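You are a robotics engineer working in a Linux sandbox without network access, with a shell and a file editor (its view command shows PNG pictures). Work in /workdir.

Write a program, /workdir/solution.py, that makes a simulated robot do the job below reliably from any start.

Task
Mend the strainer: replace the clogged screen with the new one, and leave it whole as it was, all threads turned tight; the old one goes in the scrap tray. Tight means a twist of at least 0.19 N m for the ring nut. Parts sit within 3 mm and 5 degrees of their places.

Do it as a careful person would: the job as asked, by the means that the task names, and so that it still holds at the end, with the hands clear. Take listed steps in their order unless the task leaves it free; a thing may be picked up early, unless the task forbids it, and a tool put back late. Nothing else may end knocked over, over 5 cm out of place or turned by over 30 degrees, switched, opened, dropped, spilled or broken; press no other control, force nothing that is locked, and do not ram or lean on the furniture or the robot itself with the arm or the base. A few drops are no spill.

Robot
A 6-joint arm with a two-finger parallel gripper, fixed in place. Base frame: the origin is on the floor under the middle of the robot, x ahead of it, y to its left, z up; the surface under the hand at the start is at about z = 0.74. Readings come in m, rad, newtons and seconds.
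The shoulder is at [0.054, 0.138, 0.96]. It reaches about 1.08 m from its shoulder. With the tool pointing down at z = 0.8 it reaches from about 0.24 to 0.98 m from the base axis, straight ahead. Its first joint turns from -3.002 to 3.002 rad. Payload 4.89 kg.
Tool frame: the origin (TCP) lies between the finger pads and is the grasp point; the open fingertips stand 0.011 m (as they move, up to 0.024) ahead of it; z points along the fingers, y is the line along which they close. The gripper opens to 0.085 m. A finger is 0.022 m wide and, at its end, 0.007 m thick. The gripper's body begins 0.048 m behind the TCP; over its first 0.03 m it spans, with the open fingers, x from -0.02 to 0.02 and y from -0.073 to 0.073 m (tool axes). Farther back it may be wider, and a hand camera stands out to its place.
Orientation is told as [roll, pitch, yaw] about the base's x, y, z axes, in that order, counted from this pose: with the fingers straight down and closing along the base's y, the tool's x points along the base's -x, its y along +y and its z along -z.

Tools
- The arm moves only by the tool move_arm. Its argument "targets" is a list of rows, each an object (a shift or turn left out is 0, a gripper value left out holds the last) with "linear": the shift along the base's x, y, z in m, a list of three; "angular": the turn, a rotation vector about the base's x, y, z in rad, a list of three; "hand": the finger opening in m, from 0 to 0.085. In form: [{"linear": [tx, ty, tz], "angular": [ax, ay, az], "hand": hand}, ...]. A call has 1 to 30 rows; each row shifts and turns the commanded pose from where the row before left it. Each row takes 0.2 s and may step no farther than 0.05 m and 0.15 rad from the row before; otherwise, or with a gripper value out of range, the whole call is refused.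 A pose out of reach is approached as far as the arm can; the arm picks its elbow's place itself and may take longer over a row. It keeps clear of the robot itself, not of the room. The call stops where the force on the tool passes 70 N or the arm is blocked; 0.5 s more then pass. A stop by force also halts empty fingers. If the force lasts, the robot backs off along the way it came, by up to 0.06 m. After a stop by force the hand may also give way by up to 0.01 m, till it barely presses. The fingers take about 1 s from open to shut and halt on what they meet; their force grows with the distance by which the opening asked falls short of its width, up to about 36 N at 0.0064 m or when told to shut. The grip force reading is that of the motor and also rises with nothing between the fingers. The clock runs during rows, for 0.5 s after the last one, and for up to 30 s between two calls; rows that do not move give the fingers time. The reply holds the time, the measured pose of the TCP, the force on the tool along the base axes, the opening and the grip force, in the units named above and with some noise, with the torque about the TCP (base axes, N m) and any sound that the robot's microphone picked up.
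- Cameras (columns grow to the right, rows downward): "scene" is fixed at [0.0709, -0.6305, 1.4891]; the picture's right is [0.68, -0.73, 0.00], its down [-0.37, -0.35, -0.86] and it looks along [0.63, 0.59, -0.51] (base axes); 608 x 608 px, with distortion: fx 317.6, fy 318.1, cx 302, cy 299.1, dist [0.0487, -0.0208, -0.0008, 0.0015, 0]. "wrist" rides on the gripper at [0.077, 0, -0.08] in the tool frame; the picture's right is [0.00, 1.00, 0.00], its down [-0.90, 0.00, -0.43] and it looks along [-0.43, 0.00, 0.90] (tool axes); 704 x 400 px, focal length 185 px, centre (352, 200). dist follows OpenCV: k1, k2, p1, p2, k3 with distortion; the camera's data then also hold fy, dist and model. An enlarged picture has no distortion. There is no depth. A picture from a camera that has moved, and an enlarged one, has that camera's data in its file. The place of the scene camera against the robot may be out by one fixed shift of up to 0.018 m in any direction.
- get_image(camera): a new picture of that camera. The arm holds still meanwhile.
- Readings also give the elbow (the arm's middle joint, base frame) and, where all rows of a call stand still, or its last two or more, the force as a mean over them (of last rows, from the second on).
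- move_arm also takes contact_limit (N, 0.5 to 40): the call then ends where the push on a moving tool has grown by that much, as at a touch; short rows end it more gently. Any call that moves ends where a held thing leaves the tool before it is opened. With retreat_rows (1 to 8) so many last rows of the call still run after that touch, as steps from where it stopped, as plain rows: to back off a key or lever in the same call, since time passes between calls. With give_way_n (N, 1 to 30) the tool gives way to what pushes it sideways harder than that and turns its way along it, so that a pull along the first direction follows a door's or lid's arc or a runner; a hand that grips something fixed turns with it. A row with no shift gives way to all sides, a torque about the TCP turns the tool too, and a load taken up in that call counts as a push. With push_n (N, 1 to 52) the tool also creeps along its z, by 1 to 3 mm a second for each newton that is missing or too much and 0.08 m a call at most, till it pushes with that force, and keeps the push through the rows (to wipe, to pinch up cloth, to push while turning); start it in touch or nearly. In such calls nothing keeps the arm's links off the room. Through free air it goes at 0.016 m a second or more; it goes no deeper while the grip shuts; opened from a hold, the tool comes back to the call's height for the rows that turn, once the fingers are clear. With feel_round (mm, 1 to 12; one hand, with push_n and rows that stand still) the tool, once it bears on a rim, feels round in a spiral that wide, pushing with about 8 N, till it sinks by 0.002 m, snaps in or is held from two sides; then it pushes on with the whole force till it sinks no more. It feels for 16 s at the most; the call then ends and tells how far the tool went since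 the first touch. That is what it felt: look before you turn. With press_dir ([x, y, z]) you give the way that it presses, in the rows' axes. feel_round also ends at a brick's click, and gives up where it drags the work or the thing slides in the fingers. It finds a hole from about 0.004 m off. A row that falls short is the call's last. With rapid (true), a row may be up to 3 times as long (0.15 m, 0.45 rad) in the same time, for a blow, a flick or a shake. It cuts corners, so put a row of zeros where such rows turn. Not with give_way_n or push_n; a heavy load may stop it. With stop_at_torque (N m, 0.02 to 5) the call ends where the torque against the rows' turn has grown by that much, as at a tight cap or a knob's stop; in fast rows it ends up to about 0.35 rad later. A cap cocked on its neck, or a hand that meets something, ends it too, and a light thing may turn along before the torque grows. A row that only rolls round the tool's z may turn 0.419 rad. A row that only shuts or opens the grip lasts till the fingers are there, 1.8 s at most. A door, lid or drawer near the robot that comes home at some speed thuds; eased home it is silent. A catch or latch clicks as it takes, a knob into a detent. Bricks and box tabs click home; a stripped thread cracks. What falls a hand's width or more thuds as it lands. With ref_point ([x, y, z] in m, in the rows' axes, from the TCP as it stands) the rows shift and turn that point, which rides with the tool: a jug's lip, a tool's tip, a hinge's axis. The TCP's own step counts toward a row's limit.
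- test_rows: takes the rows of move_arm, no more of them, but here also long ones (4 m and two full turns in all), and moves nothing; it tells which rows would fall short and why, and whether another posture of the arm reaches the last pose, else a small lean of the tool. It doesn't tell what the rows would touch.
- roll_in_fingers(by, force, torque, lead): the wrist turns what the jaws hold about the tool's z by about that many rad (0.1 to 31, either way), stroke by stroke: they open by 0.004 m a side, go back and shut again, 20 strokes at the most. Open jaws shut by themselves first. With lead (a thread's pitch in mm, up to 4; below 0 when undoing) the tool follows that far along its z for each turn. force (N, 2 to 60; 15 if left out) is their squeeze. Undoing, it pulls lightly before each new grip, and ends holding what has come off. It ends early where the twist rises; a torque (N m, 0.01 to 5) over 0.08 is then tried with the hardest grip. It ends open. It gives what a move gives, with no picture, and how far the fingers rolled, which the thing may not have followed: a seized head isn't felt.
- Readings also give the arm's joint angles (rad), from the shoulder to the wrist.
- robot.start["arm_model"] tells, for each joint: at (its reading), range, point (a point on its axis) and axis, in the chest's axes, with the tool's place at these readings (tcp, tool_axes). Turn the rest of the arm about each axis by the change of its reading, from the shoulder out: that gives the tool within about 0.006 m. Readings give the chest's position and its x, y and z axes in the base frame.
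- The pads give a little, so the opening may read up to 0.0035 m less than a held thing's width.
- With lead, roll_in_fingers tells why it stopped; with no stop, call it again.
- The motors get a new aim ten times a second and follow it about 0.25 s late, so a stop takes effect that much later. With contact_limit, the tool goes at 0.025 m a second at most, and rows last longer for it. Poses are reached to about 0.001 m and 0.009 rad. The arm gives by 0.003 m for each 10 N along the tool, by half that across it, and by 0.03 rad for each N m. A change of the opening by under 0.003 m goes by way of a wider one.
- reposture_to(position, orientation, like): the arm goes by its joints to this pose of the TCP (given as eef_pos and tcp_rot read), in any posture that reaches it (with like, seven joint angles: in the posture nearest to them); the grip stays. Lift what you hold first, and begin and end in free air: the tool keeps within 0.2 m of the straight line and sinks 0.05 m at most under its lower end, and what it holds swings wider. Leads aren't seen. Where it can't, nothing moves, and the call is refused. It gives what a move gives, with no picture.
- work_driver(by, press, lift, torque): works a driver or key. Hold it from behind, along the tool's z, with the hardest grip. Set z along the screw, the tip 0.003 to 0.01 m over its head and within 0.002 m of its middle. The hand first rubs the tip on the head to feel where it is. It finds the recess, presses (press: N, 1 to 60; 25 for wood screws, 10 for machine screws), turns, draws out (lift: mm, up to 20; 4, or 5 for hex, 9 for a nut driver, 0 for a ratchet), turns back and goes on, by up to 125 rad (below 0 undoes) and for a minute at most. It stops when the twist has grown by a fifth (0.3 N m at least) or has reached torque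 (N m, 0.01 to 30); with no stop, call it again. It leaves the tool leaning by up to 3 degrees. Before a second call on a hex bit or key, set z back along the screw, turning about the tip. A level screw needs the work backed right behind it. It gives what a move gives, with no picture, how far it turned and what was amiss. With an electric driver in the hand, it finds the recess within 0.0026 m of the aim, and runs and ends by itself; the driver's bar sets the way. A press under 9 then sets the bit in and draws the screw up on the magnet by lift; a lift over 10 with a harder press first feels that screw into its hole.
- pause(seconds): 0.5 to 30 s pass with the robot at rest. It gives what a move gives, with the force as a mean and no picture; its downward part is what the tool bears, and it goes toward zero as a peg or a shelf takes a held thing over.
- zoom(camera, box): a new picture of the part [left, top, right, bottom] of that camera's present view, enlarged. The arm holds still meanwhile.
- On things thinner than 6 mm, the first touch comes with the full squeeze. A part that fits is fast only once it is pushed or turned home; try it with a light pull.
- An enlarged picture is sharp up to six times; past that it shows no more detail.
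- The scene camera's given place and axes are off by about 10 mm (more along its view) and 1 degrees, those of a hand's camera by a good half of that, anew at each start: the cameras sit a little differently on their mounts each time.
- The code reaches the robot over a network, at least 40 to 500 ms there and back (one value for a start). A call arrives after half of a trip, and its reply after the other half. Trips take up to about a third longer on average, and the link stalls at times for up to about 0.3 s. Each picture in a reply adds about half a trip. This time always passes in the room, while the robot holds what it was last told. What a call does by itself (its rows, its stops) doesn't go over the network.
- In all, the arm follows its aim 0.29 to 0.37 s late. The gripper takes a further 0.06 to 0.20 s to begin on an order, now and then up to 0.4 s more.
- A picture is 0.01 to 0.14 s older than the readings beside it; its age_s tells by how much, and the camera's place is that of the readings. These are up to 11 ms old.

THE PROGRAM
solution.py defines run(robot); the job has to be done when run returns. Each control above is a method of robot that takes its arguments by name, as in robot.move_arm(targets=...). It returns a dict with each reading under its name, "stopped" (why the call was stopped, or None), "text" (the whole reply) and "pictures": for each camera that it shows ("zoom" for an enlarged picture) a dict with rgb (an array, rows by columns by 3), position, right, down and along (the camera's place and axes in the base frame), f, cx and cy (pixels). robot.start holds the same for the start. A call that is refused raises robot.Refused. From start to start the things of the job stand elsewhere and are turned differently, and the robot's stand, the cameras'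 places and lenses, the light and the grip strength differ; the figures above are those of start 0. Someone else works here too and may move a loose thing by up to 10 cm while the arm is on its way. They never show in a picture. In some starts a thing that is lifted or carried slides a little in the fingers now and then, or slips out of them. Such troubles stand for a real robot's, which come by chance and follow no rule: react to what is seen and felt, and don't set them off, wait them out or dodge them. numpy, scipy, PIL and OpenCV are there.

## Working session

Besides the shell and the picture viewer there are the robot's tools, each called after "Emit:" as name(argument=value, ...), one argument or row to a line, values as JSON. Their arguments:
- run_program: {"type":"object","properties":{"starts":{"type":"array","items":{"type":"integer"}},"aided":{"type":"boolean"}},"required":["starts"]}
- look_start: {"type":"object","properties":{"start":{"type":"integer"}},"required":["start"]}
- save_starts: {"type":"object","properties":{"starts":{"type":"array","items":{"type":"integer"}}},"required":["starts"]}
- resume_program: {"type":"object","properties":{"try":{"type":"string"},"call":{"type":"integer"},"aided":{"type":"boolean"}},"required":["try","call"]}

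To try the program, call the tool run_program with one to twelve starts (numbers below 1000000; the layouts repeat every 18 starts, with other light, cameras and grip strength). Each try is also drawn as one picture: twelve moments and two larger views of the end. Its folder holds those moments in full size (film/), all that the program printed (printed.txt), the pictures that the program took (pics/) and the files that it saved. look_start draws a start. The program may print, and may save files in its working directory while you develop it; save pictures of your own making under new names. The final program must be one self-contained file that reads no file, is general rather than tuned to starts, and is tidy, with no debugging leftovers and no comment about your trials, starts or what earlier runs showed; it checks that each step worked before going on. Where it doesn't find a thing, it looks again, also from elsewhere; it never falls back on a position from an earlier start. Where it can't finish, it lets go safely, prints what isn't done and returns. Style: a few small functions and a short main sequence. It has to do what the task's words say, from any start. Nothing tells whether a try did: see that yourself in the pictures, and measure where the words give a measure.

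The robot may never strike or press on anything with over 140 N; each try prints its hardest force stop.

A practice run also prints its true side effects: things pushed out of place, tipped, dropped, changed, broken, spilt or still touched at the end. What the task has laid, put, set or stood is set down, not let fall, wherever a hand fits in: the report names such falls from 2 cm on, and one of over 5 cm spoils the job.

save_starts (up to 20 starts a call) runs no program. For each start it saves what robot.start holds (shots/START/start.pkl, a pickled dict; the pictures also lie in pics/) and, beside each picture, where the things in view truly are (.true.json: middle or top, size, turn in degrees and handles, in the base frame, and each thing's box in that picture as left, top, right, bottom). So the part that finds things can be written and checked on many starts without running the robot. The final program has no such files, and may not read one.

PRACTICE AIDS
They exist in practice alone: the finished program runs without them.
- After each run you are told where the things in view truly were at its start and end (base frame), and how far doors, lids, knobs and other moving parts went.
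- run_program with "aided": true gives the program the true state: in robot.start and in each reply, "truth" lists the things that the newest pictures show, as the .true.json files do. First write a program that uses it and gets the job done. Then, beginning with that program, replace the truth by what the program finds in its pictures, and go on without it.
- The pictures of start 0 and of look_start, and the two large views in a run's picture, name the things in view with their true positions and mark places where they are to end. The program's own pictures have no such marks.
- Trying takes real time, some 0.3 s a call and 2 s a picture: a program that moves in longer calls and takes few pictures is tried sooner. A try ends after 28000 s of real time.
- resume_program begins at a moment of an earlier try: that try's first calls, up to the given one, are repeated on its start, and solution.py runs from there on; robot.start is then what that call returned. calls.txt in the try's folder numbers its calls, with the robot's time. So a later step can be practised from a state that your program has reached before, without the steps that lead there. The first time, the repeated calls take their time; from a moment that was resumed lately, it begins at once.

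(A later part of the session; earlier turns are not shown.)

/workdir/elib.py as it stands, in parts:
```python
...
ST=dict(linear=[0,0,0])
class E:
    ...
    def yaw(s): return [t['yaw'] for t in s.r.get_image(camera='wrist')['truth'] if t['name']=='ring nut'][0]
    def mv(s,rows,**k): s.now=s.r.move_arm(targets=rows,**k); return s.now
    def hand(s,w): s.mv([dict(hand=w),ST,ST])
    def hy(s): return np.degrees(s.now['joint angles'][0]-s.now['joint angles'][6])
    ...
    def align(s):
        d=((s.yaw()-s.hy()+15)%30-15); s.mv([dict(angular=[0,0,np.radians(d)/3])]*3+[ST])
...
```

```bash
cd /workdir; ls; cat main.py
```

```text
a1.py
ana.py
crops.py
d1.py
data.py
e1.py
e2.py
e3.py
e4.py
e5.py
e6.py
e7.py
elib.py
harness.py
inj1.py
inj2.py
lib.py
m1.png
m2.png
m3.png
m_over.png
m_survey.png
main.py
mont.py
pics
runs
shots
solution.py
start0
t1.py
t10.py
t2.py
t3.py
t4.py
t5.py
t6.py
t7.py
t8.py
t9.py
tab.py
vis.py
"""Mend the strainer: ring nut and bowl off, clogged screen to the scrap tray, new screen in,
bowl on, ring nut tight.  Everything is found with the wrist camera.  Units: m, rad, N."""
from collections import namedtuple

import cv2
import numpy as np
from scipy.optimize import least_squares
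from scipy.spatial.transform import Rotation

UP = np.array([0.0, 0.0, 1.0])
STILL = {"linear": [0, 0, 0]}
BENCH = 0.74
TRAY_FLOOR = BENCH + 0.004
TRAVEL = BENCH + 0.20       # at this height a held part clears the strainer
LOOKOUT = BENCH + 0.32      # at this height the hand clears the leaflet too
UPRIGHT_REACH = 0.90        # farther from the base than this the hand has to lean outward
OPEN = 0.085
LOWEST = BENCH + 0.091      # any lower over the strainer and the palm meets the bowl
THREAD = 0.009              # how far the ring nut travels on its thread
PITCH_MM = 3
TWIST = 0.3                 # N m; the ring nut is tight from 0.19 on

# Places to look from: ahead of the strainer, to its left (and height, turn of the hand).
LOOKOUTS = [(-0.18, 0), (-0.1, 0.2), (-0.1, -0.2), (-0.32, 0), (-0.04, 0.08)]
CLOSE_VIEWS = [(-0.04, 0, 0.28, 0), (-0.05, 0.12, 0.19, 0), (0, 0.04, 0.19, 1.5),
               (0, 0, 0.18, 0), (0, -0.04, 0.19, -1.5), (-0.05, -0.12, 0.19, 0)]
GRIP_TURNS = [0, 0, 0.7, -0.7, 0, 1.3]   # of the hand, in one attempt at a step after another


class Mishap(Exception):
    """A step did not work out."""


def need(found, name):
    if found is None:
        raise Mishap(f"found no {name}")
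    return found


def at(point, z):
    return np.array([point[0], point[1], z])


def heading(angle):
    return np.array([np.cos(angle), np.sin(angle), 0.0])


def apart(a, b):
    return np.hypot(a[0] - b[0], a[1] - b[1])


def lean_for(*points):
    reach = max(np.hypot(p[0], p[1]) for p in points)
    return float(np.clip((reach - UPRIGHT_REACH) / 0.3, 0, 0.45))


# ---------------------------------------------------------------- seeing

# Tints, each scaled so that a step of 1 is a clear edge.
def red(r, g, b):
    return np.maximum(r - 1.5 * g, 0) / (r + g + b + 30) / 0.15


def blue(r, g, b):
    return np.maximum(b - np.maximum(r, g), 0) / (r + g + b + 30) / 0.15


def brown(r, g, b):
    return (r - g) / (r + g + b + 30) / 0.08


def yellow(r, g, b):
    return (np.minimum(r, g) - b) / (r + g + b + 30) / 0.2


def green(r, g, b):
    return (g - (r + b) / 2) / (r + g + b + 30) / 0.05


def milky(r, g, b):
    return (np.log(b + 15) - 0.75 * np.log(g + 15)) / 0.04


# grip: height of the TCP over the part's middle; seat: height of that middle in the strainer;
# drums: the cylinders (radius, from, to) that show the tint; sure: the least score of a match.
Part = namedtuple("Part", "name width height grip seat tint drums sure")
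RING = Part("ring nut", 0.057, 0.020, 0.015, BENCH + 0.071, red, [(0.028, -0.010, 0.010)], 0.35)
BOWL = Part("bowl", 0.038, 0.064, 0.016, BENCH + 0.104, milky,
            [(0.023, -0.032, -0.029), (0.0187, -0.029, 0.028), (0.0145, 0.0275, 0.0275)], 0.45)
OLD = Part("clogged screen", 0.024, 0.072, 0.029, BENCH + 0.092, brown, [(0.012, -0.036, 0.036)], 0.4)
NEW = Part("new screen", 0.024, 0.072, 0.029, BENCH + 0.092, blue, [(0.012, 0.028, 0.036)], 0.5)


class View:
    """A picture, with the camera's place corrected by how it sits on its mount."""

    def __init__(self, picture, mount):
        given = np.column_stack([picture["right"], picture["down"], picture["along"]])
        self.picture = picture
        self.eye = picture["position"] + given @ mount[:3]
        self.axes = given @ Rotation.from_rotvec(mount[3:]).as_matrix()

    def pixels(self, points):
        rays = (points - self.eye) @ self.axes
        flat = rays[..., :2] / np.maximum(rays[..., 2:], 1e-3)
        return flat * self.picture["f"] + [self.picture["cx"], self.picture["cy"]]

    def scale(self, point):
        """Pixels to the metre at the point."""
        return self.picture["f"] / np.linalg.norm(point - self.eye)

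    def tinted(self, tint, blur=0.6):
        image = tint(*self.picture["rgb"].astype(np.float32).transpose(2, 0, 1))
        return cv2.GaussianBlur(image, (0, 0), max(blur, 0.6))

    def sample(self, image, points):
        return cv2.remap(image, self.pixels(points).astype(np.float32), None, cv2.INTER_LINEAR,
                         borderValue=np.nan)

    def plan(self, tint, points):
        return self.sample(self.tinted(tint), points)


def grid(centre, span, step):
    ticks = np.arange(-span, span + step / 2, step)
    x, y = np.meshgrid(ticks, ticks)
    return centre + np.stack([x, y, 0 * x], -1)


def blobs(mask, points):
    """The points of each patch in a mask, largest patch first."""
    count, labels, stats, _ = cv2.connectedComponentsWithStats(mask.astype(np.uint8))
    order = 1 + np.argsort(-stats[1:, cv2.CC_STAT_AREA])
    return [points[labels == i] for i in order[:12]]


def find_strainer(view):
    """The red ring nut over the long yellow plate: its middle, and the heading across the plate."""
    step = 0.004
    points = grid(at(view.eye, RING.seat), 0.9, step)
    for ring in blobs(view.plan(red, points) > 0.7, points):
        if not 0.0005 < len(ring) * step ** 2 < 0.006:
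            continue
        around = grid(at(ring.mean(0), BENCH + 0.01), 0.28, step)
        mask = cv2.morphologyEx(np.uint8(view.plan(yellow, around) > 0.7), cv2.MORPH_CLOSE, np.ones((9, 9)))
        for plate in blobs(mask, around)[:2]:
            spread, axes = np.linalg.eigh(np.cov(plate[:, :2].T, bias=True))
            if spread[1] > max(0.07 ** 2, 9 * spread[0]) and apart(plate.mean(0), ring.mean(0)) < 0.1:
                across = axes[:, 0] * np.sign(axes[:, 0] @ ring[0, :2])
                return ring.mean(0), np.arctan2(across[1], across[0])
    return None


def bare_bench(view, points):
    greenness = np.nan_to_num(view.plan(green, points))
    level = np.median(np.append(greenness[greenness > 0.6], 1))
    return (greenness > 0.55 * level) & (view.plan(yellow, points) < 0.6)


def find_tray(view, strainer):
    """The middle of the grey, tray-sized patch on the bench and whether the clogged screen is in it."""
    step = 0.004
    points = grid(at(strainer, BENCH + 0.028), 0.65, step)
    disc = cv2.getStructuringElement(cv2.MORPH_ELLIPSE, (19, 19))
    things = cv2.morphologyEx(np.uint8(~bare_bench(view, points)), cv2.MORPH_OPEN, disc)
    for patch in blobs(things, points):
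        sides = cv2.minAreaRect(patch[:, :2].astype(np.float32))[1]
        if 0.095 < min(sides) and max(sides) < 0.17 and len(patch) * step ** 2 > 0.8 * sides[0] * sides[1]:
            if abs(np.median(view.plan(yellow, patch[None]))) < 0.6:
                inner = grid(at(patch.mean(0), TRAY_FLOOR + OLD.width / 2), 0.04, step)
                return patch.mean(0), (view.plan(brown, inner) > 1.1).sum() * step ** 2 > 0.0002
    return None


def find_room(view, wish):
    """A spot near the wished one with bare bench all round it, or None."""
    step = 0.005
    points = grid(at(wish, BENCH), 0.35, step)
    clear = cv2.distanceTransform(np.uint8(bare_bench(view, points)), cv2.DIST_L2, 5) * step
    clear[np.linalg.norm(points[..., :2], axis=-1) > UPRIGHT_REACH - 0.1] = 0
    merit = np.minimum(clear, 0.11) - 0.2 * np.linalg.norm(points - at(wish, BENCH), axis=-1)
    best = np.unravel_index(merit.argmax(), merit.shape)
    return points[best] if clear[best] > 0.06 else None


def outline_score(view, image, part, centres, gap):
    """For the part standing at each centre, the mean step of the tint across its outline."""
    def edge(offsets, outward):
        points = centres[:, None] + offsets
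        inside, outside = (view.sample(image, points + s * gap * outward) for s in (-1, 1))
        return np.nan_to_num(np.tanh(inside - outside))

    radial = np.array([heading(a) for a in np.linspace(0, 2 * np.pi, 36, endpoint=False)])
    eye = view.eye - centres
    across = eye * [1, 1, 0]
    far = np.linalg.norm(across, axis=1, keepdims=True) + 1e-9
    total = length = 0
    for radius, low, high in part.drums:
        facing = eye @ radial.T > radius
        for level, sign in ((low, -1), (high, 1)):
            rim = (facing ^ ((eye[:, 2:] - level) * sign > 0)) * 2 * np.pi * radius / len(radial)
            total += (rim * edge(radius * radial + level * UP, radial + 0.5 * sign * UP)).sum(1)
            length += rim.sum(1)
        cos = np.minimum(radius / far, 1)
        sin = np.sqrt(1 - cos ** 2)
        flank = (high - low) * (sin * far)[:, 0] / np.linalg.norm(eye, axis=1)
        for sign in (-1, 1):
            normal = ((cos * across + sign * sin * np.cross(UP, across)) / far)[:, None]
            total += flank * edge(radius * normal + np.linspace(low, high, 10)[1:-1, None] * UP, normal).mean(1)
            length += flank
    return total / length


def match(view, part, centres):
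    """Where, among or close by the given centres, the part's outline fits best, and how well."""
    for gap in (0.004, 0.002, 0.001):
        centres = centres.reshape(-1, 3)
        image = view.tinted(part.tint, 0.6 * gap * view.scale(centres.mean(0)))
        scores = np.concatenate([outline_score(view, image, part, batch, gap)
                                 for batch in np.array_split(centres, len(centres) // 2000 + 1)])
        peak = np.linalg.norm(centres - centres[scores.argmax()], axis=1) < 2 * gap
        weights = (np.maximum(scores - 0.95 * scores.max(), 0) + 1e-12) * peak
        centre = weights @ centres / weights.sum()
        centres = grid(centre, gap, gap / 8)
    return centre, scores.max()


def find_standing(view, part, strainer):
    """The likeliest place of the part among all those with some bare bench round them."""
    points = grid(at(strainer, BENCH), 0.5, 0.003)
    likely = cv2.blur(np.float32(bare_bench(view, points)), (33, 33)) > 0.25
    return match(view, part, points[likely] + part.height / 2 * UP)[0] if likely.any() else None


def calibrate(pictures, centre):
    """The camera's mount and the ring nut's middle that make all pictures of the nut agree."""
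    def misses(x):
        middle = at(x[6:], centre[2])
        errors = [(View(v.picture, x[:6]).pixels(middle) - pixel) / v.scale(middle) for v, pixel in seen]
        return np.r_[np.ravel(errors) / 0.0003, x[:3] / 0.006, x[3:6] / 0.012]

    mount = np.zeros(6)
    for span in (0.036, 0.006):
        views = [View(picture, mount) for picture in pictures]
        seen = [(view, view.pixels(match(view, RING, grid(centre, span, 0.003))[0])) for view in views]
        fit = least_squares(misses, np.r_[mount, centre[:2]], loss="soft_l1", x_scale=0.001)
        mount, centre = fit.x[:6], at(fit.x[6:], centre[2])
    if np.abs(fit.fun).max() > 5:
        raise Mishap("the pictures of the ring nut disagree")
    return mount, centre


# ---------------------------------------------------------------- moving

class Arm:
    def __init__(self, robot):
        self.robot = robot
        self.now = robot.start
        self.mount = np.zeros(6)
        self.held = None

    @property
    def position(self):
        return np.array(self.now["eef_pos"])

    @property
    def attitude(self):
        """Roll, pitch and yaw, the yaw counted through full turns of the wrist."""
        roll, pitch, yaw = self.now["tcp_rot"]
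        joints = self.now["joint angles"]
        return np.array([roll, pitch, yaw + 2 * np.pi * round((joints[0] - joints[6] - yaw) / (2 * np.pi))])

    def has(self, part):
        return abs(self.now["gripper_width"] - part.width) < 0.0045

    def go(self, point, yaw=None, lean=0.0, step=0.04, **touch):
        """Move in a straight line.  With a contact_limit, tells whether the hand touched something."""
        start, shift = self.attitude, point - self.position
        end = start if yaw is None else np.array([0, -lean, yaw])
        count = 1 + int(max(np.linalg.norm(shift) / step, np.abs(end - start).sum() / 0.14))
        path = Rotation.from_euler("xyz", np.linspace(start, end, count + 1))
        rows = [{"linear": (shift / count).tolist(), "angular": turn.tolist()}
                for turn in (path[1:] * path[:-1].inv()).as_rotvec()] + [STILL]
        for first in range(0, len(rows), 30):
            self.now = self.robot.move_arm(targets=rows[first:first + 30], **touch)
            if self.held and not self.has(self.held):
                raise Mishap(f"the {self.held.name} has left the fingers")
            if self.now["stopped"] and not touch:
                raise Mishap(f"the arm was stopped: {self.now['stopped']}")
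            if self.now["stopped"]:
                return True
        return False

    def rise(self, height=TRAVEL):
        if self.position[2] < height - 0.005:
            self.go(at(self.position, height), step=0.02)

    def travel(self, point, yaw=None, lean=0.0):
        """Up, across and down."""
        self.rise(max(point[2], TRAVEL))
        self.go(at(point, self.position[2]), yaw, lean)
        self.go(point, yaw, lean)

    def lower(self, point, force=4):
        """Come down in short stages, each halving the sideways error; tells of a touch."""
        for z in np.arange(point[2], self.position[2] - 0.002, 0.008)[::-1]:
            if self.go(at((point + self.position) / 2, z), step=0.002, contact_limit=force):
                return True
        if np.linalg.norm(self.position - point) > 0.006:
            raise Mishap("the hand does not reach the place")
        return False

    def fingers(self, width):
        self.held = None
        self.now = self.robot.move_arm(targets=[{"hand": min(width, OPEN)}, STILL, STILL])

    def grip(self, part):
        self.fingers(0)
        if not self.has(part):
            raise Mishap(f"the fingers did not close on the {part.name}")
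        self.held = part

    def roll(self, angle, **limit):
        """Turn the ring nut; returns why the turning stopped, or an empty string."""
        self.held = None
        self.now = self.robot.roll_in_fingers(by=angle, force=20, lead=PITCH_MM * int(np.sign(angle)), **limit)
        return self.now["stopped"] or ""

    def look(self, point=None, radius=0.06):
        """A view from the wrist, enlarged round the point if there is one and it is in sight."""
        view = View(self.robot.get_image(camera="wrist")["pictures"]["wrist"], self.mount)
        if point is None:
            return view
        middle, half = view.pixels(point), radius * view.scale(point)
        box = np.clip([middle - half, middle + half], 0, view.picture["rgb"].shape[1::-1]).astype(int)
        if np.min(box[1] - box[0]) < half:
            return view
        return View(self.robot.zoom(camera="wrist", box=box.ravel().tolist())["pictures"]["zoom"], self.mount)


# ---------------------------------------------------------------- the job

class Job:
    def __init__(self, robot):
        self.arm = Arm(robot)
        self.axis = self.yaw = None     # of the strainer; the yaw faces it across its pipe
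        self.fitted = {"ring nut", "bowl", "clogged screen"}
        self.places = {}                # where parts were last seen or left on the bench
        self.room = None                # a free spot for the part in hand
        self.turn = self.lean = 0.0

    def beside(self, ahead, left, z):
        return at(self.axis + ahead * heading(self.yaw) + left * heading(self.yaw + np.pi / 2), z)

    def search(self, finder):
        """Look over the bench from one place after another till the finder has something."""
        for ahead, left in LOOKOUTS:
            self.arm.travel(self.beside(ahead, left, LOOKOUT), self.yaw, 0.15)
            found = finder(self.arm.look())
            if found is not None:
                return found
        return None

    def spot(self, part, guess, span=0.015):
        """The part's middle, if a close look shows it near the guess."""
        if guess is None:
            return None
        centre, score = match(self.arm.look(guess), part, grid(guess, span, 0.003))
        return centre if score > part.sure else None

    def seek(self, part):
        return self.search(lambda view: self.spot(part, find_standing(view, part, self.axis)))

    def seek_tray(self):
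        return need(self.search(lambda view: find_tray(view, self.axis)), "scrap tray")

    def sight_strainer(self):
        """Look round from places in front of the robot, well clear of the masts at its sides."""
        arm = self.arm
        arm.fingers(OPEN)
        nearest = np.clip(np.arctan2(arm.position[1], arm.position[0]), -0.7, 0.7)
        for bearing in (nearest, 0.4, -0.4):
            stand = at(0.55 * heading(bearing), LOOKOUT + 0.04)
            arm.travel(stand)
            for turn in (0, 0.7, -0.7):
                arm.go(stand, bearing + turn, 0.4)
                found = find_strainer(arm.look())
                if found:
                    return found
        raise Mishap("found no strainer")

    def survey(self):
        self.axis, self.yaw = self.sight_strainer()
        self.axis, self.yaw = need(self.search(find_strainer), "strainer")
        pictures = []
        for ahead, left, height, turn in CLOSE_VIEWS:
            self.arm.travel(self.beside(ahead, left, BENCH + height), self.yaw + turn)
            pictures.append(self.arm.look(self.axis).picture)
        self.arm.mount, self.axis = calibrate(pictures, self.axis)
        self.places[NEW.name] = need(self.seek(NEW), NEW.name)

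    def unscrew(self):
        for _ in range(4):
            if "come off" in self.arm.roll(-12):
                return self.arm.grip(RING)
            self.arm.lower(at(self.axis, LOWEST))
        raise Mishap("the ring nut does not come off")

    def grip_fitted(self, part, turn=0.0):
        """Close the fingers on a part that sits in the strainer."""
        arm, height = self.arm, max(part.seat + part.grip, LOWEST)
        arm.fingers(part.width + 0.035)
        arm.travel(at(self.axis, BENCH + 0.17), self.yaw + turn, self.lean)
        if arm.lower(at(self.axis, height)) and arm.position[2] > height + 0.01:
            raise Mishap(f"something is in the way of the {part.name}")
        arm.grip(part)

    def take_out(self, part):
        wish = self.beside(-0.16, 0, BENCH)
        self.room = need(self.search(lambda view: find_room(view, wish)), "free spot")
        self.fitted.discard(part.name)
        self.grip_fitted(part)
        self.fitted.add(part.name)
        if part is RING:
            self.unscrew()

    def approach(self, part, centre):
        """Bring the fingers round a standing part, looking at every stage; None if it is gone."""
        arm = self.arm
        arm.travel(at(centre, TRAVEL), self.yaw + self.turn, self.lean)
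        centre = self.spot(part, centre, 0.03)
        if centre is not None:
            arm.go(at(centre, arm.position[2]))
        for height in (part.height / 2 + 0.035, part.grip):
            if centre is not None and arm.lower(centre + height * UP):
                raise Mishap(f"something is in the way of the {part.name}")
            centre = self.spot(part, centre, 0.003)
        return centre

    def pick_up(self, part):
        """Close the fingers on a part that stands on the bench; False if it is not to be seen there."""
        for _ in range(4):
            self.arm.fingers(part.width + 0.035)
            centre = self.places.pop(part.name) if part.name in self.places else self.seek(part)
            if centre is None:
                return False
            self.lean = lean_for(centre)
            centre = self.approach(part, centre)
            if centre is not None:
                if apart(centre, self.arm.position) > 0.001:
                    self.arm.go(centre + part.grip * UP, step=0.002)
                self.places[part.name] = self.room = centre
                self.arm.grip(part)
                return True
        raise Mishap(f"lost sight of the {part.name}")

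    def take(self, part):
        """Lift the part off the bench or out of the strainer."""
        if part.name in self.fitted or not self.pick_up(part):
            self.take_out(part)
        if self.arm.go(at(self.arm.position, TRAVEL), step=0.005, contact_limit=10):
            raise Mishap(f"the {part.name} does not lift freely")

    def touch_down(self, part, middle, slack=0.008, force=4):
        """Lower the held part till it bears, which has to be with its middle at the given point."""
        height = middle[2] + part.grip
        touched = self.arm.lower(at(middle, height - slack), force)
        if not touched or self.arm.position[2] > height + slack:
            raise Mishap(f"the {part.name} did not come to rest where it should")

    def release(self):
        self.arm.fingers(self.arm.now["gripper_width"] + 0.025)
        self.arm.rise()

    def set_down(self, part, spot):
        middle = spot + part.height / 2 * UP
        self.arm.travel(at(spot, TRAVEL), self.yaw, self.lean)
        self.arm.go(middle + (part.grip + 0.03) * UP, step=0.005, contact_limit=4)
        self.touch_down(part, middle, 0.012)
        self.fitted.discard(part.name)
        self.places[part.name] = middle
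        self.release()

    def remove(self, part):
        self.lean = 0.0
        self.take(part)
        self.set_down(part, at(self.room, BENCH))

    def scrap(self):
        tray, scrapped = self.seek_tray()
        if not scrapped:
            self.lean = lean_for(tray)
            self.take(OLD)
            self.set_down(OLD, at(tray, TRAY_FLOOR))
            if not self.seek_tray()[1]:
                raise Mishap("the clogged screen is not in the tray")

    def insert(self, part, rest, force=4):
        self.take(part)
        self.arm.travel(at(self.axis, TRAVEL), self.yaw, self.lean)
        self.touch_down(part, at(self.axis, rest), force=force)
        self.fitted.add(part.name)

    def confirm(self, part):
        """Seen from the side, a part that stands too high looks off the strainer's axis."""
        self.arm.travel(self.beside(-0.05, 0.12, TRAVEL), self.yaw)
        centre = self.spot(part, at(self.axis, part.seat))
        if centre is None or apart(centre, self.axis) > 0.0025:
            raise Mishap(f"the {part.name} is not seated")

    def fit_screen(self):
        self.insert(NEW, NEW.seat, force=10)
        self.release()
        self.confirm(NEW)

    def fit_bowl(self):
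        self.lean = 0.0
        self.insert(BOWL, BOWL.seat)
        self.release()

    def centre_bowl(self):
        """The bowl sits loose, so a grip from each side brings it onto the axis."""
        for turn in (np.pi / 2, 0):
            self.grip_fitted(BOWL, turn)
            self.release()

    def tighten(self):
        arm = self.arm
        arm.fingers(OPEN)
        for height, angle in ((THREAD, 2 * np.pi * THREAD * 1000 / PITCH_MM), (0, 4), (0, 4), (0, 4)):
            arm.go(at(self.axis, LOWEST + 0.001 + height), step=0.002, contact_limit=4)
            if "rose to the torque" in arm.roll(angle, torque=TWIST):
                return arm.fingers(OPEN)
        raise Mishap("the ring nut did not come tight")

    def fit_ring(self):
        self.lean = 0.0
        if RING.name not in self.fitted:
            self.centre_bowl()
        self.insert(RING, RING.seat + THREAD)
        self.tighten()
        self.confirm(RING)

    def draw_back(self):
        self.arm.travel(self.beside(*LOOKOUTS[0], LOOKOUT), self.yaw)

    def let_go(self):
        """Stand whatever is in the hand on the bench, open the fingers and draw back."""
        arm = self.arm
        try:
            if arm.held and arm.has(arm.held):
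                self.set_down(arm.held, at(self.room, BENCH))
        except Mishap as mishap:
            print(f"While letting go: {mishap}")
        arm.fingers(arm.now["gripper_width"] + 0.025)
        arm.go(at(arm.position, max(arm.position[2], TRAVEL)), step=0.005, contact_limit=15)

    def attempt(self, name, step):
        for self.turn in GRIP_TURNS:
            try:
                step()
                return True
            except (Mishap, self.arm.robot.Refused) as mishap:
                print(f"{name}: {mishap}")
                self.let_go()
        return False


def run(robot):
    job = Job(robot)
    steps = [("find the strainer and the new screen", job.survey),
             ("take the ring nut off", lambda: job.remove(RING)),
             ("take the bowl off", lambda: job.remove(BOWL)),
             ("put the clogged screen in the scrap tray", job.scrap),
             ("fit the new screen", job.fit_screen),
             ("fit the bowl", job.fit_bowl),
             ("screw the ring nut on tight", job.fit_ring),
             ("draw the hand back", job.draw_back)]
    while steps and job.attempt(*steps[0]):
        steps.pop(0)
    print("Not done: " + "; ".join(name for name, _ in steps) if steps else "The strainer is mended.")
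```

```bash
cd /workdir; cat elib.py; echo ------; cat solution.py | tail -60; echo -----; cat harness.py; echo ----; cat inj2.py; ls runs | tail -30
```

```text
import numpy as np
ST=dict(linear=[0,0,0])
class E:
    def __init__(s,r): s.r=r; s.now=r.start
    def yaw(s): return [t['yaw'] for t in s.r.get_image(camera='wrist')['truth'] if t['name']=='ring nut'][0]
    def mv(s,rows,**k): s.now=s.r.move_arm(targets=rows,**k); return s.now
    def hand(s,w): s.mv([dict(hand=w),ST,ST])
    def hy(s): return np.degrees(s.now['joint angles'][0]-s.now['joint angles'][6])
    def roll(s,by,**k):
        s.now=s.r.roll_in_fingers(by=by,**k); print('roll',by,k,s.now['text'].split('chest axes')[1].split('\n')[1:],'ring',s.yaw(),'hand %.1f'%s.hy(),s.now['eef_pos'])
    def align(s):
        d=((s.yaw()-s.hy()+15)%30-15); s.mv([dict(angular=[0,0,np.radians(d)/3])]*3+[ST])
    def sweep(s,step,n,lim=0.7):
        o=[]
        for i in range(n):
            s.mv([dict(angular=[0,0,step]),ST]); m=s.now['moment'][2]
            o.append('%.2f/%d/%.1f'%(m,s.yaw(),s.hy()))
            if abs(m)>lim: break
        print(*o)
------
import numpy as np
ST=dict(linear=[0,0,0])
class E:
    def __init__(s,r): s.r=r; s.now=r.start
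    def yaw(s): return [t['yaw'] for t in s.r.get_image(camera='wrist')['truth'] if t['name']=='ring nut'][0]
    def mv(s,rows,**k): s.now=s.r.move_arm(targets=rows,**k); return s.now
    def hand(s,w): s.mv([dict(hand=w),ST,ST])
    def hy(s): return np.degrees(s.now['joint angles'][0]-s.now['joint angles'][6])
    def roll(s,by,**k):
        s.now=s.r.roll_in_fingers(by=by,**k); print('roll',by,k,s.now['text'].split('chest axes')[1].split('\n')[1:],'ring',s.yaw(),'hand %.1f'%s.hy(),s.now['eef_pos'])
    def align(s):
        d=((s.yaw()-s.hy()+15)%30-15); s.mv([dict(angular=[0,0,np.radians(d)/3])]*3+[ST])
    def sweep(s,step,n,lim=0.7):
        o=[]
        for i in range(n):
            s.mv([dict(angular=[0,0,step]),ST]); m=s.now['moment'][2]
            o.append('%.2f/%d/%.1f'%(m,s.yaw(),s.hy()))
            if abs(m)>lim: break
        print(*o)
def run(robot):
    e=E(robot); print(e.now['eef_pos'],e.yaw(),e.hy())
    e.align(); e.hand(0); print('gripped',e.yaw(),e.hy(),e.now['gripper_width'],e.now['gripper_force'])
    e.sweep(-0.012,25)
    e.sweep(0.012,20)
    e.sweep(-0.012,20)
-----

# ===== dev harness =====
import pickle as _pk
_run=run; _match=match; _L=open('log.txt','w'); _M=[]; _V=[]; _T={}
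np.set_printoptions(precision=1,suppress=True,linewidth=200)
def _log(*a): print(*a,file=_L,flush=True)
class _Proxy:
    def __init__(s,r): s._r=r; s.start=r.start; s.Refused=r.Refused; s.n=0; s.last=r.start
    def __getattr__(s,name):
        fn=getattr(s._r,name)
        def call(**kw):
            r=fn(**kw); s.n+=1; s.last=r
            for t in r.get('truth') or []: _T[t['name']]=t
            if name in('get_image','zoom'): _V.append(dict(n=s.n,name=name,truth=dict(_T),now=[t['name'] for t in r.get('truth') or []],mount=_J[0].arm.mount,tcp=_J[0].arm.position,held=_J[0].arm.held and _J[0].arm.held.name,axis=_J[0].axis))
            if r['stopped'] or name=='roll_in_fingers' or any('hand' in x for x in kw.get('targets',[])) or 'heard' in r['text'] or 'sound' in r['text']:
                _log(s.n,name,r['time_s'],r['eef_pos'],r['tcp_rot'],r['contact_force'],r['gripper_width'],(r['stopped'] or '')[:70],[x for x in r['text'].split('chest axes')[-1].split('\n')[1:] if not x.startswith('stopped')])
            return r
        return call
def _true(part):
    t=_T.get({'bowl':'strainer bowl'}.get(part.name,part.name))
    return None if t is None or 'centre' not in t else t
def match(view,part,cs):
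    c,s=_match(view,part,cs); t=_true(part); centre=None; span=cs.size//3
    _log('   match',_P.n,part.name,span,'%.2f'%s,None if t is None else ((c-t['centre'])*1000,t['tilt']))
    _M.append(dict(n=_P.n,part=part.name,guess=centre,span=span,mount=_J[0].arm.mount,truth=dict(_T),found=c,score=s))
    return c,s
_J=[]
def _wrap(name,pre=None):
    f=getattr(Job,name)
    def g(self,*a,**k):
        if not _J: _J.append(self)
        _log('>',_P.n,name,*[getattr(x,'name',x) for x in a if not callable(x)])
        if pre: pre(self,*a)
        try: return f(self,*a,**k)
        except Mishap as e:
            _log('!!',_P.n,name,e); raise
    setattr(Job,name,g)
def _inhand(self,part,*a):
    _P.get_image(camera='wrist'); t=_true(part)
    if t: _log('   inhand',part.name,(t['centre']-self.arm.position+part.grip*UP)*1000,t['tilt'])
for _n in ('survey','take_out','pick_up','seek','set_down','insert','confirm','let_go'): _wrap(_n)
_wrap('touch_down',_inhand)
_go=Arm.go
def _go2(self,point,*a,**k):
    r=_go(self,point,*a,**k)
    if k.get('step')==0.002: _E.append((self.position-_TG[0])[:2]*1000)
    elif _E: _log('   stages',np.array(_E).T.round(1).tolist()); _E.clear()
    return r
_E=[]; Arm.go=_go2; _TG=[0]; _lo=Arm.lower
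def _lo2(self,p,*a,**k):
    _TG[0]=p; return _lo(self,p,*a,**k)
Arm.lower=_lo2
def run(robot):
    global _P
    _P=_Proxy(robot)
    try: _run(_P)
    finally: _pk.dump((_M,_V),open('matches.pkl','wb'))
----

# ===== after the job: twist against angle =====
_run2=run
def _yaw(robot):
    return [t['yaw'] for t in robot.get_image(camera='wrist')['truth'] if t['name']=='ring nut'][0]
def run(robot):
    _run2(robot)
    job=_J[0]; arm=job.arm; job.lean=0
    y0=_yaw(robot)
    job.grip_fitted(RING); _log('!! yaw',y0,_yaw(robot),arm.now['moment'],arm.now['gripper_force']); o=[]
    for sg,n in ((-1,14),(1,24)):
      o=[]
      for i in range(n):
        r=robot.move_arm(targets=[dict(angular=[0,0,sg*0.004])]*2+[STILL]*2)
        m=[robot.pause(seconds=0.5)['moment'][2] for _ in range(3)]
        o.append('%.2f/%d/%.1f'%(np.mean(m),_yaw(robot),np.degrees(r['tcp_rot'][2]-job.yaw)))
        if np.mean(m)>0.55: break
      _log('!! twist',*o)
    arm.now=r; arm.fingers(OPEN); arm.rise()
015_start32
015_start33
016_start27
017_start27
017_start34
017_start35
017_start37
017_start38
017_start39
017_start40
017_start41
017_start42
017_start43
017_start44
017_start45
018_start46
018_start47
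018_start49
018_start50
018_start51
018_start52
018_start53
018_start54
019_start50
019_start51
019_start55
019_start56
019_start57
019_start58
020_start55
```

```bash
cd /workdir; cat > e8.py <<'EOF'
def run(robot):
    e=E(robot); print(e.now['eef_pos'],e.yaw(),e.hy())
    e.align(); e.hand(0); print('gripped',e.yaw(),e.hy(),e.now['gripper_width'],e.now['gripper_force'])
    for i in range(45):
        r=e.mv([dict(angular=[0,0,-0.02]),ST,ST])
        t=[t for t in robot.get_image(camera='wrist')['truth'] if t['name']=='ring nut'][0]
        print(i,'M',r['moment'],'F',r['contact_force'],'w',r['gripper_width'],'ring',t['yaw'],t['centre'],'hand %.1f'%e.hy(),[x for x in r['text'].split('chest axes')[-1].split('\n')[1:]])
        if abs(r['moment'][2])>0.7: break
EOF
cat elib.py e8.py > solution.py; cat runs/019_start55/calls.txt | sed -n 305,325p | cut -c1-250
```

```text
305 605.0 s move_arm
306 606.7 s move_arm
307 608.6 s move_arm
308 610.3 s move_arm
309 612.3 s move_arm
310 614.0 s move_arm
311 615.7 s move_arm
312 617.2 s move_arm
313 683.3 s roll_in_fingers
314 684.4 s move_arm
315 708.1 s roll_in_fingers
316 709.8 s move_arm
317 711.9 s move_arm
318 714.2 s move_arm
319 715.3 s move_arm
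320 715.4 s get_image
321 715.5 s zoom
322 717.9 s move_arm
323 719.8 s move_arm
324 720.9 s move_arm
325 721.0 s get_image
```

Emit:
resume_program(
  try="runs/019_start55",
  call=314,
  aided=true,
)

```text
start 55: the program ran to its end; ended at 760 s after 95 calls; force stops 1, the hardest at 73 N; side effects: filter bowl is still touched; filter ring is still touched; picture: runs/021_start55/film.png
truly, at the start (base frame, m): new screen middle [0.523, 0.464, 0.776], turned -163.0 degrees; strainer bowl middle [0.663, 0.522, 0.844], turned -45.0 degrees; ring nut middle [0.663, 0.522, 0.811], turned -45.0 degrees; clogged screen middle [0.663, 0.522, 0.832], turned -45.0 degrees; scrap tray top [0.868, 0.246, 0.744], turned -45.0 degrees
truly, at the end (base frame, m): new screen middle [0.663, 0.523, 0.832], turned -164.0 degrees; strainer bowl middle [0.664, 0.521, 0.844], turned -43.0 degrees; ring nut middle [0.663, 0.522, 0.811], turned -25.0 degrees; clogged screen middle [0.865, 0.243, 0.78], turned -38.0 degrees; leaflet middle [0.906, 0.663, 0.873], turned -52.0 degrees; scrap tray middle [0.868, 0.246, 0.755], turned -45.0 degrees
 0.0572 ring -25.0 [0.663, 0.522, 0.811] hand -145.7 []
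24 M [-0.03, -0.19, 0.05] F [-15.8, 30.4, 0.5] w 0.0572 ring -25.0 [0.663, 0.522, 0.811] hand -145.9 []
25 M [-0.04, -0.16, 0.06] F [-16.0, 30.8, 0.0] w 0.0572 ring -25.0 [0.663, 0.522, 0.811] hand -145.9 []
26 M [0.04, -0.09, 0.03] F [-17.3, 33.6, 0.3] w 0.0575 ring -25.0 [0.663, 0.522, 0.811] hand -146.2 []
27 M [0.41, 0.14, -0.01] F [-17.3, 33.9, 0.5] w 0.0575 ring -25.0 [0.663, 0.522, 0.811] hand -146.3 []
28 M [0.15, -0.01, -0.07] F [-16.4, 40.4, -0.3] w 0.0575 ring -25.0 [0.663, 0.522, 0.811] hand -146.5 []
29 M [0.13, -0.01, -0.21] F [-16.6, 40.0, 0.0] w 0.0575 ring -25.0 [0.663, 0.522, 0.811] hand -146.5 []
30 M [0.13, 0.01, -0.17] F [-17.3, 43.1, 0.3] w 0.0575 ring -25.0 [0.663, 0.522, 0.811] hand -146.6 []
31 M [0.1, -0.03, -0.19] F [-18.6, 43.5, -0.3] w 0.0575 ring -25.0 [0.663, 0.522, 0.811] hand -146.6 []
32 M [0.14, 0.06, -0.16] F [-21.6, 46.2, 0.1] w 0.0575 ring -25.0 [0.663, 0.522, 0.811] hand -146.7 []
33 M [0.0, -0.04, -0.14] F [-20.9, 46.4, -0.2] w 0.0575 ring -25.0 [0.663, 0.522, 0.811] hand -146.7 []
34 M [-0.03, -0.05, -0.16] F [-22.8, 49.8, -0.4] w 0.0575 ring -25.0 [0.663, 0.522, 0.811] hand -146.9 []
35 M [0.22, 0.03, -0.19] F [-23.0, 48.7, -0.3] w 0.0575 ring -25.0 [0.663, 0.522, 0.811] hand -147.0 []
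36 M [-0.05, -0.14, -0.12] F [-23.9, 52.9, -0.6] w 0.057 ring -25.0 [0.663, 0.522, 0.811] hand -147.2 []
37 M [-0.02, 0.01, -0.27] F [-23.6, 51.0, 0.2] w 0.057 ring -25.0 [0.663, 0.522, 0.811] hand -147.2 []
38 M [-0.27, -0.33, -0.17] F [-27.5, 56.3, -0.2] w 0.057 ring -25.0 [0.663, 0.522, 0.811] hand -147.2 []
39 M [-0.11, -0.14, -0.15] F [-27.4, 56.6, 0.1] w 0.057 ring -25.0 [0.663, 0.522, 0.811] hand -147.2 []
40 M [-0.35, -0.33, -0.16] F [-28.9, 62.4, 0.0] w 0.057 ring -25.0 [0.663, 0.522, 0.811] hand -147.8 []
41 M [-0.25, -0.28, -0.14] F [-27.8, 62.4, 0.1] w 0.057 ring -25.0 [0.663, 0.522, 0.811] hand -147.8 []
42 M [-0.23, -0.12, -0.24] F [-3.4, 8.7, 0.5] w 0.0578 ring -25.0 [0.663, 0.522, 0.811] hand -147.8 ['stops so far: 1, the hardest at 73 N', 'stopped in row 3: the force on the tool passed its limit at 73 N (the readings are from after the stop); the commanded pose is now the measured one']
43 M [-0.09, -0.09, -0.14] F [-0.6, 4.5, -0.5] w 0.0578 ring -25.0 [0.663, 0.522, 0.811] hand -147.8 ['stops so far: 1, the hardest at 73 N']
44 M [-0.1, 0.0, -0.18] F [-1.5, 5.2, 0.7] w 0.0578 ring -25.0 [0.663, 0.522, 0.811] hand -147.8 ['stops so far: 1, the hardest at 73 N']
```

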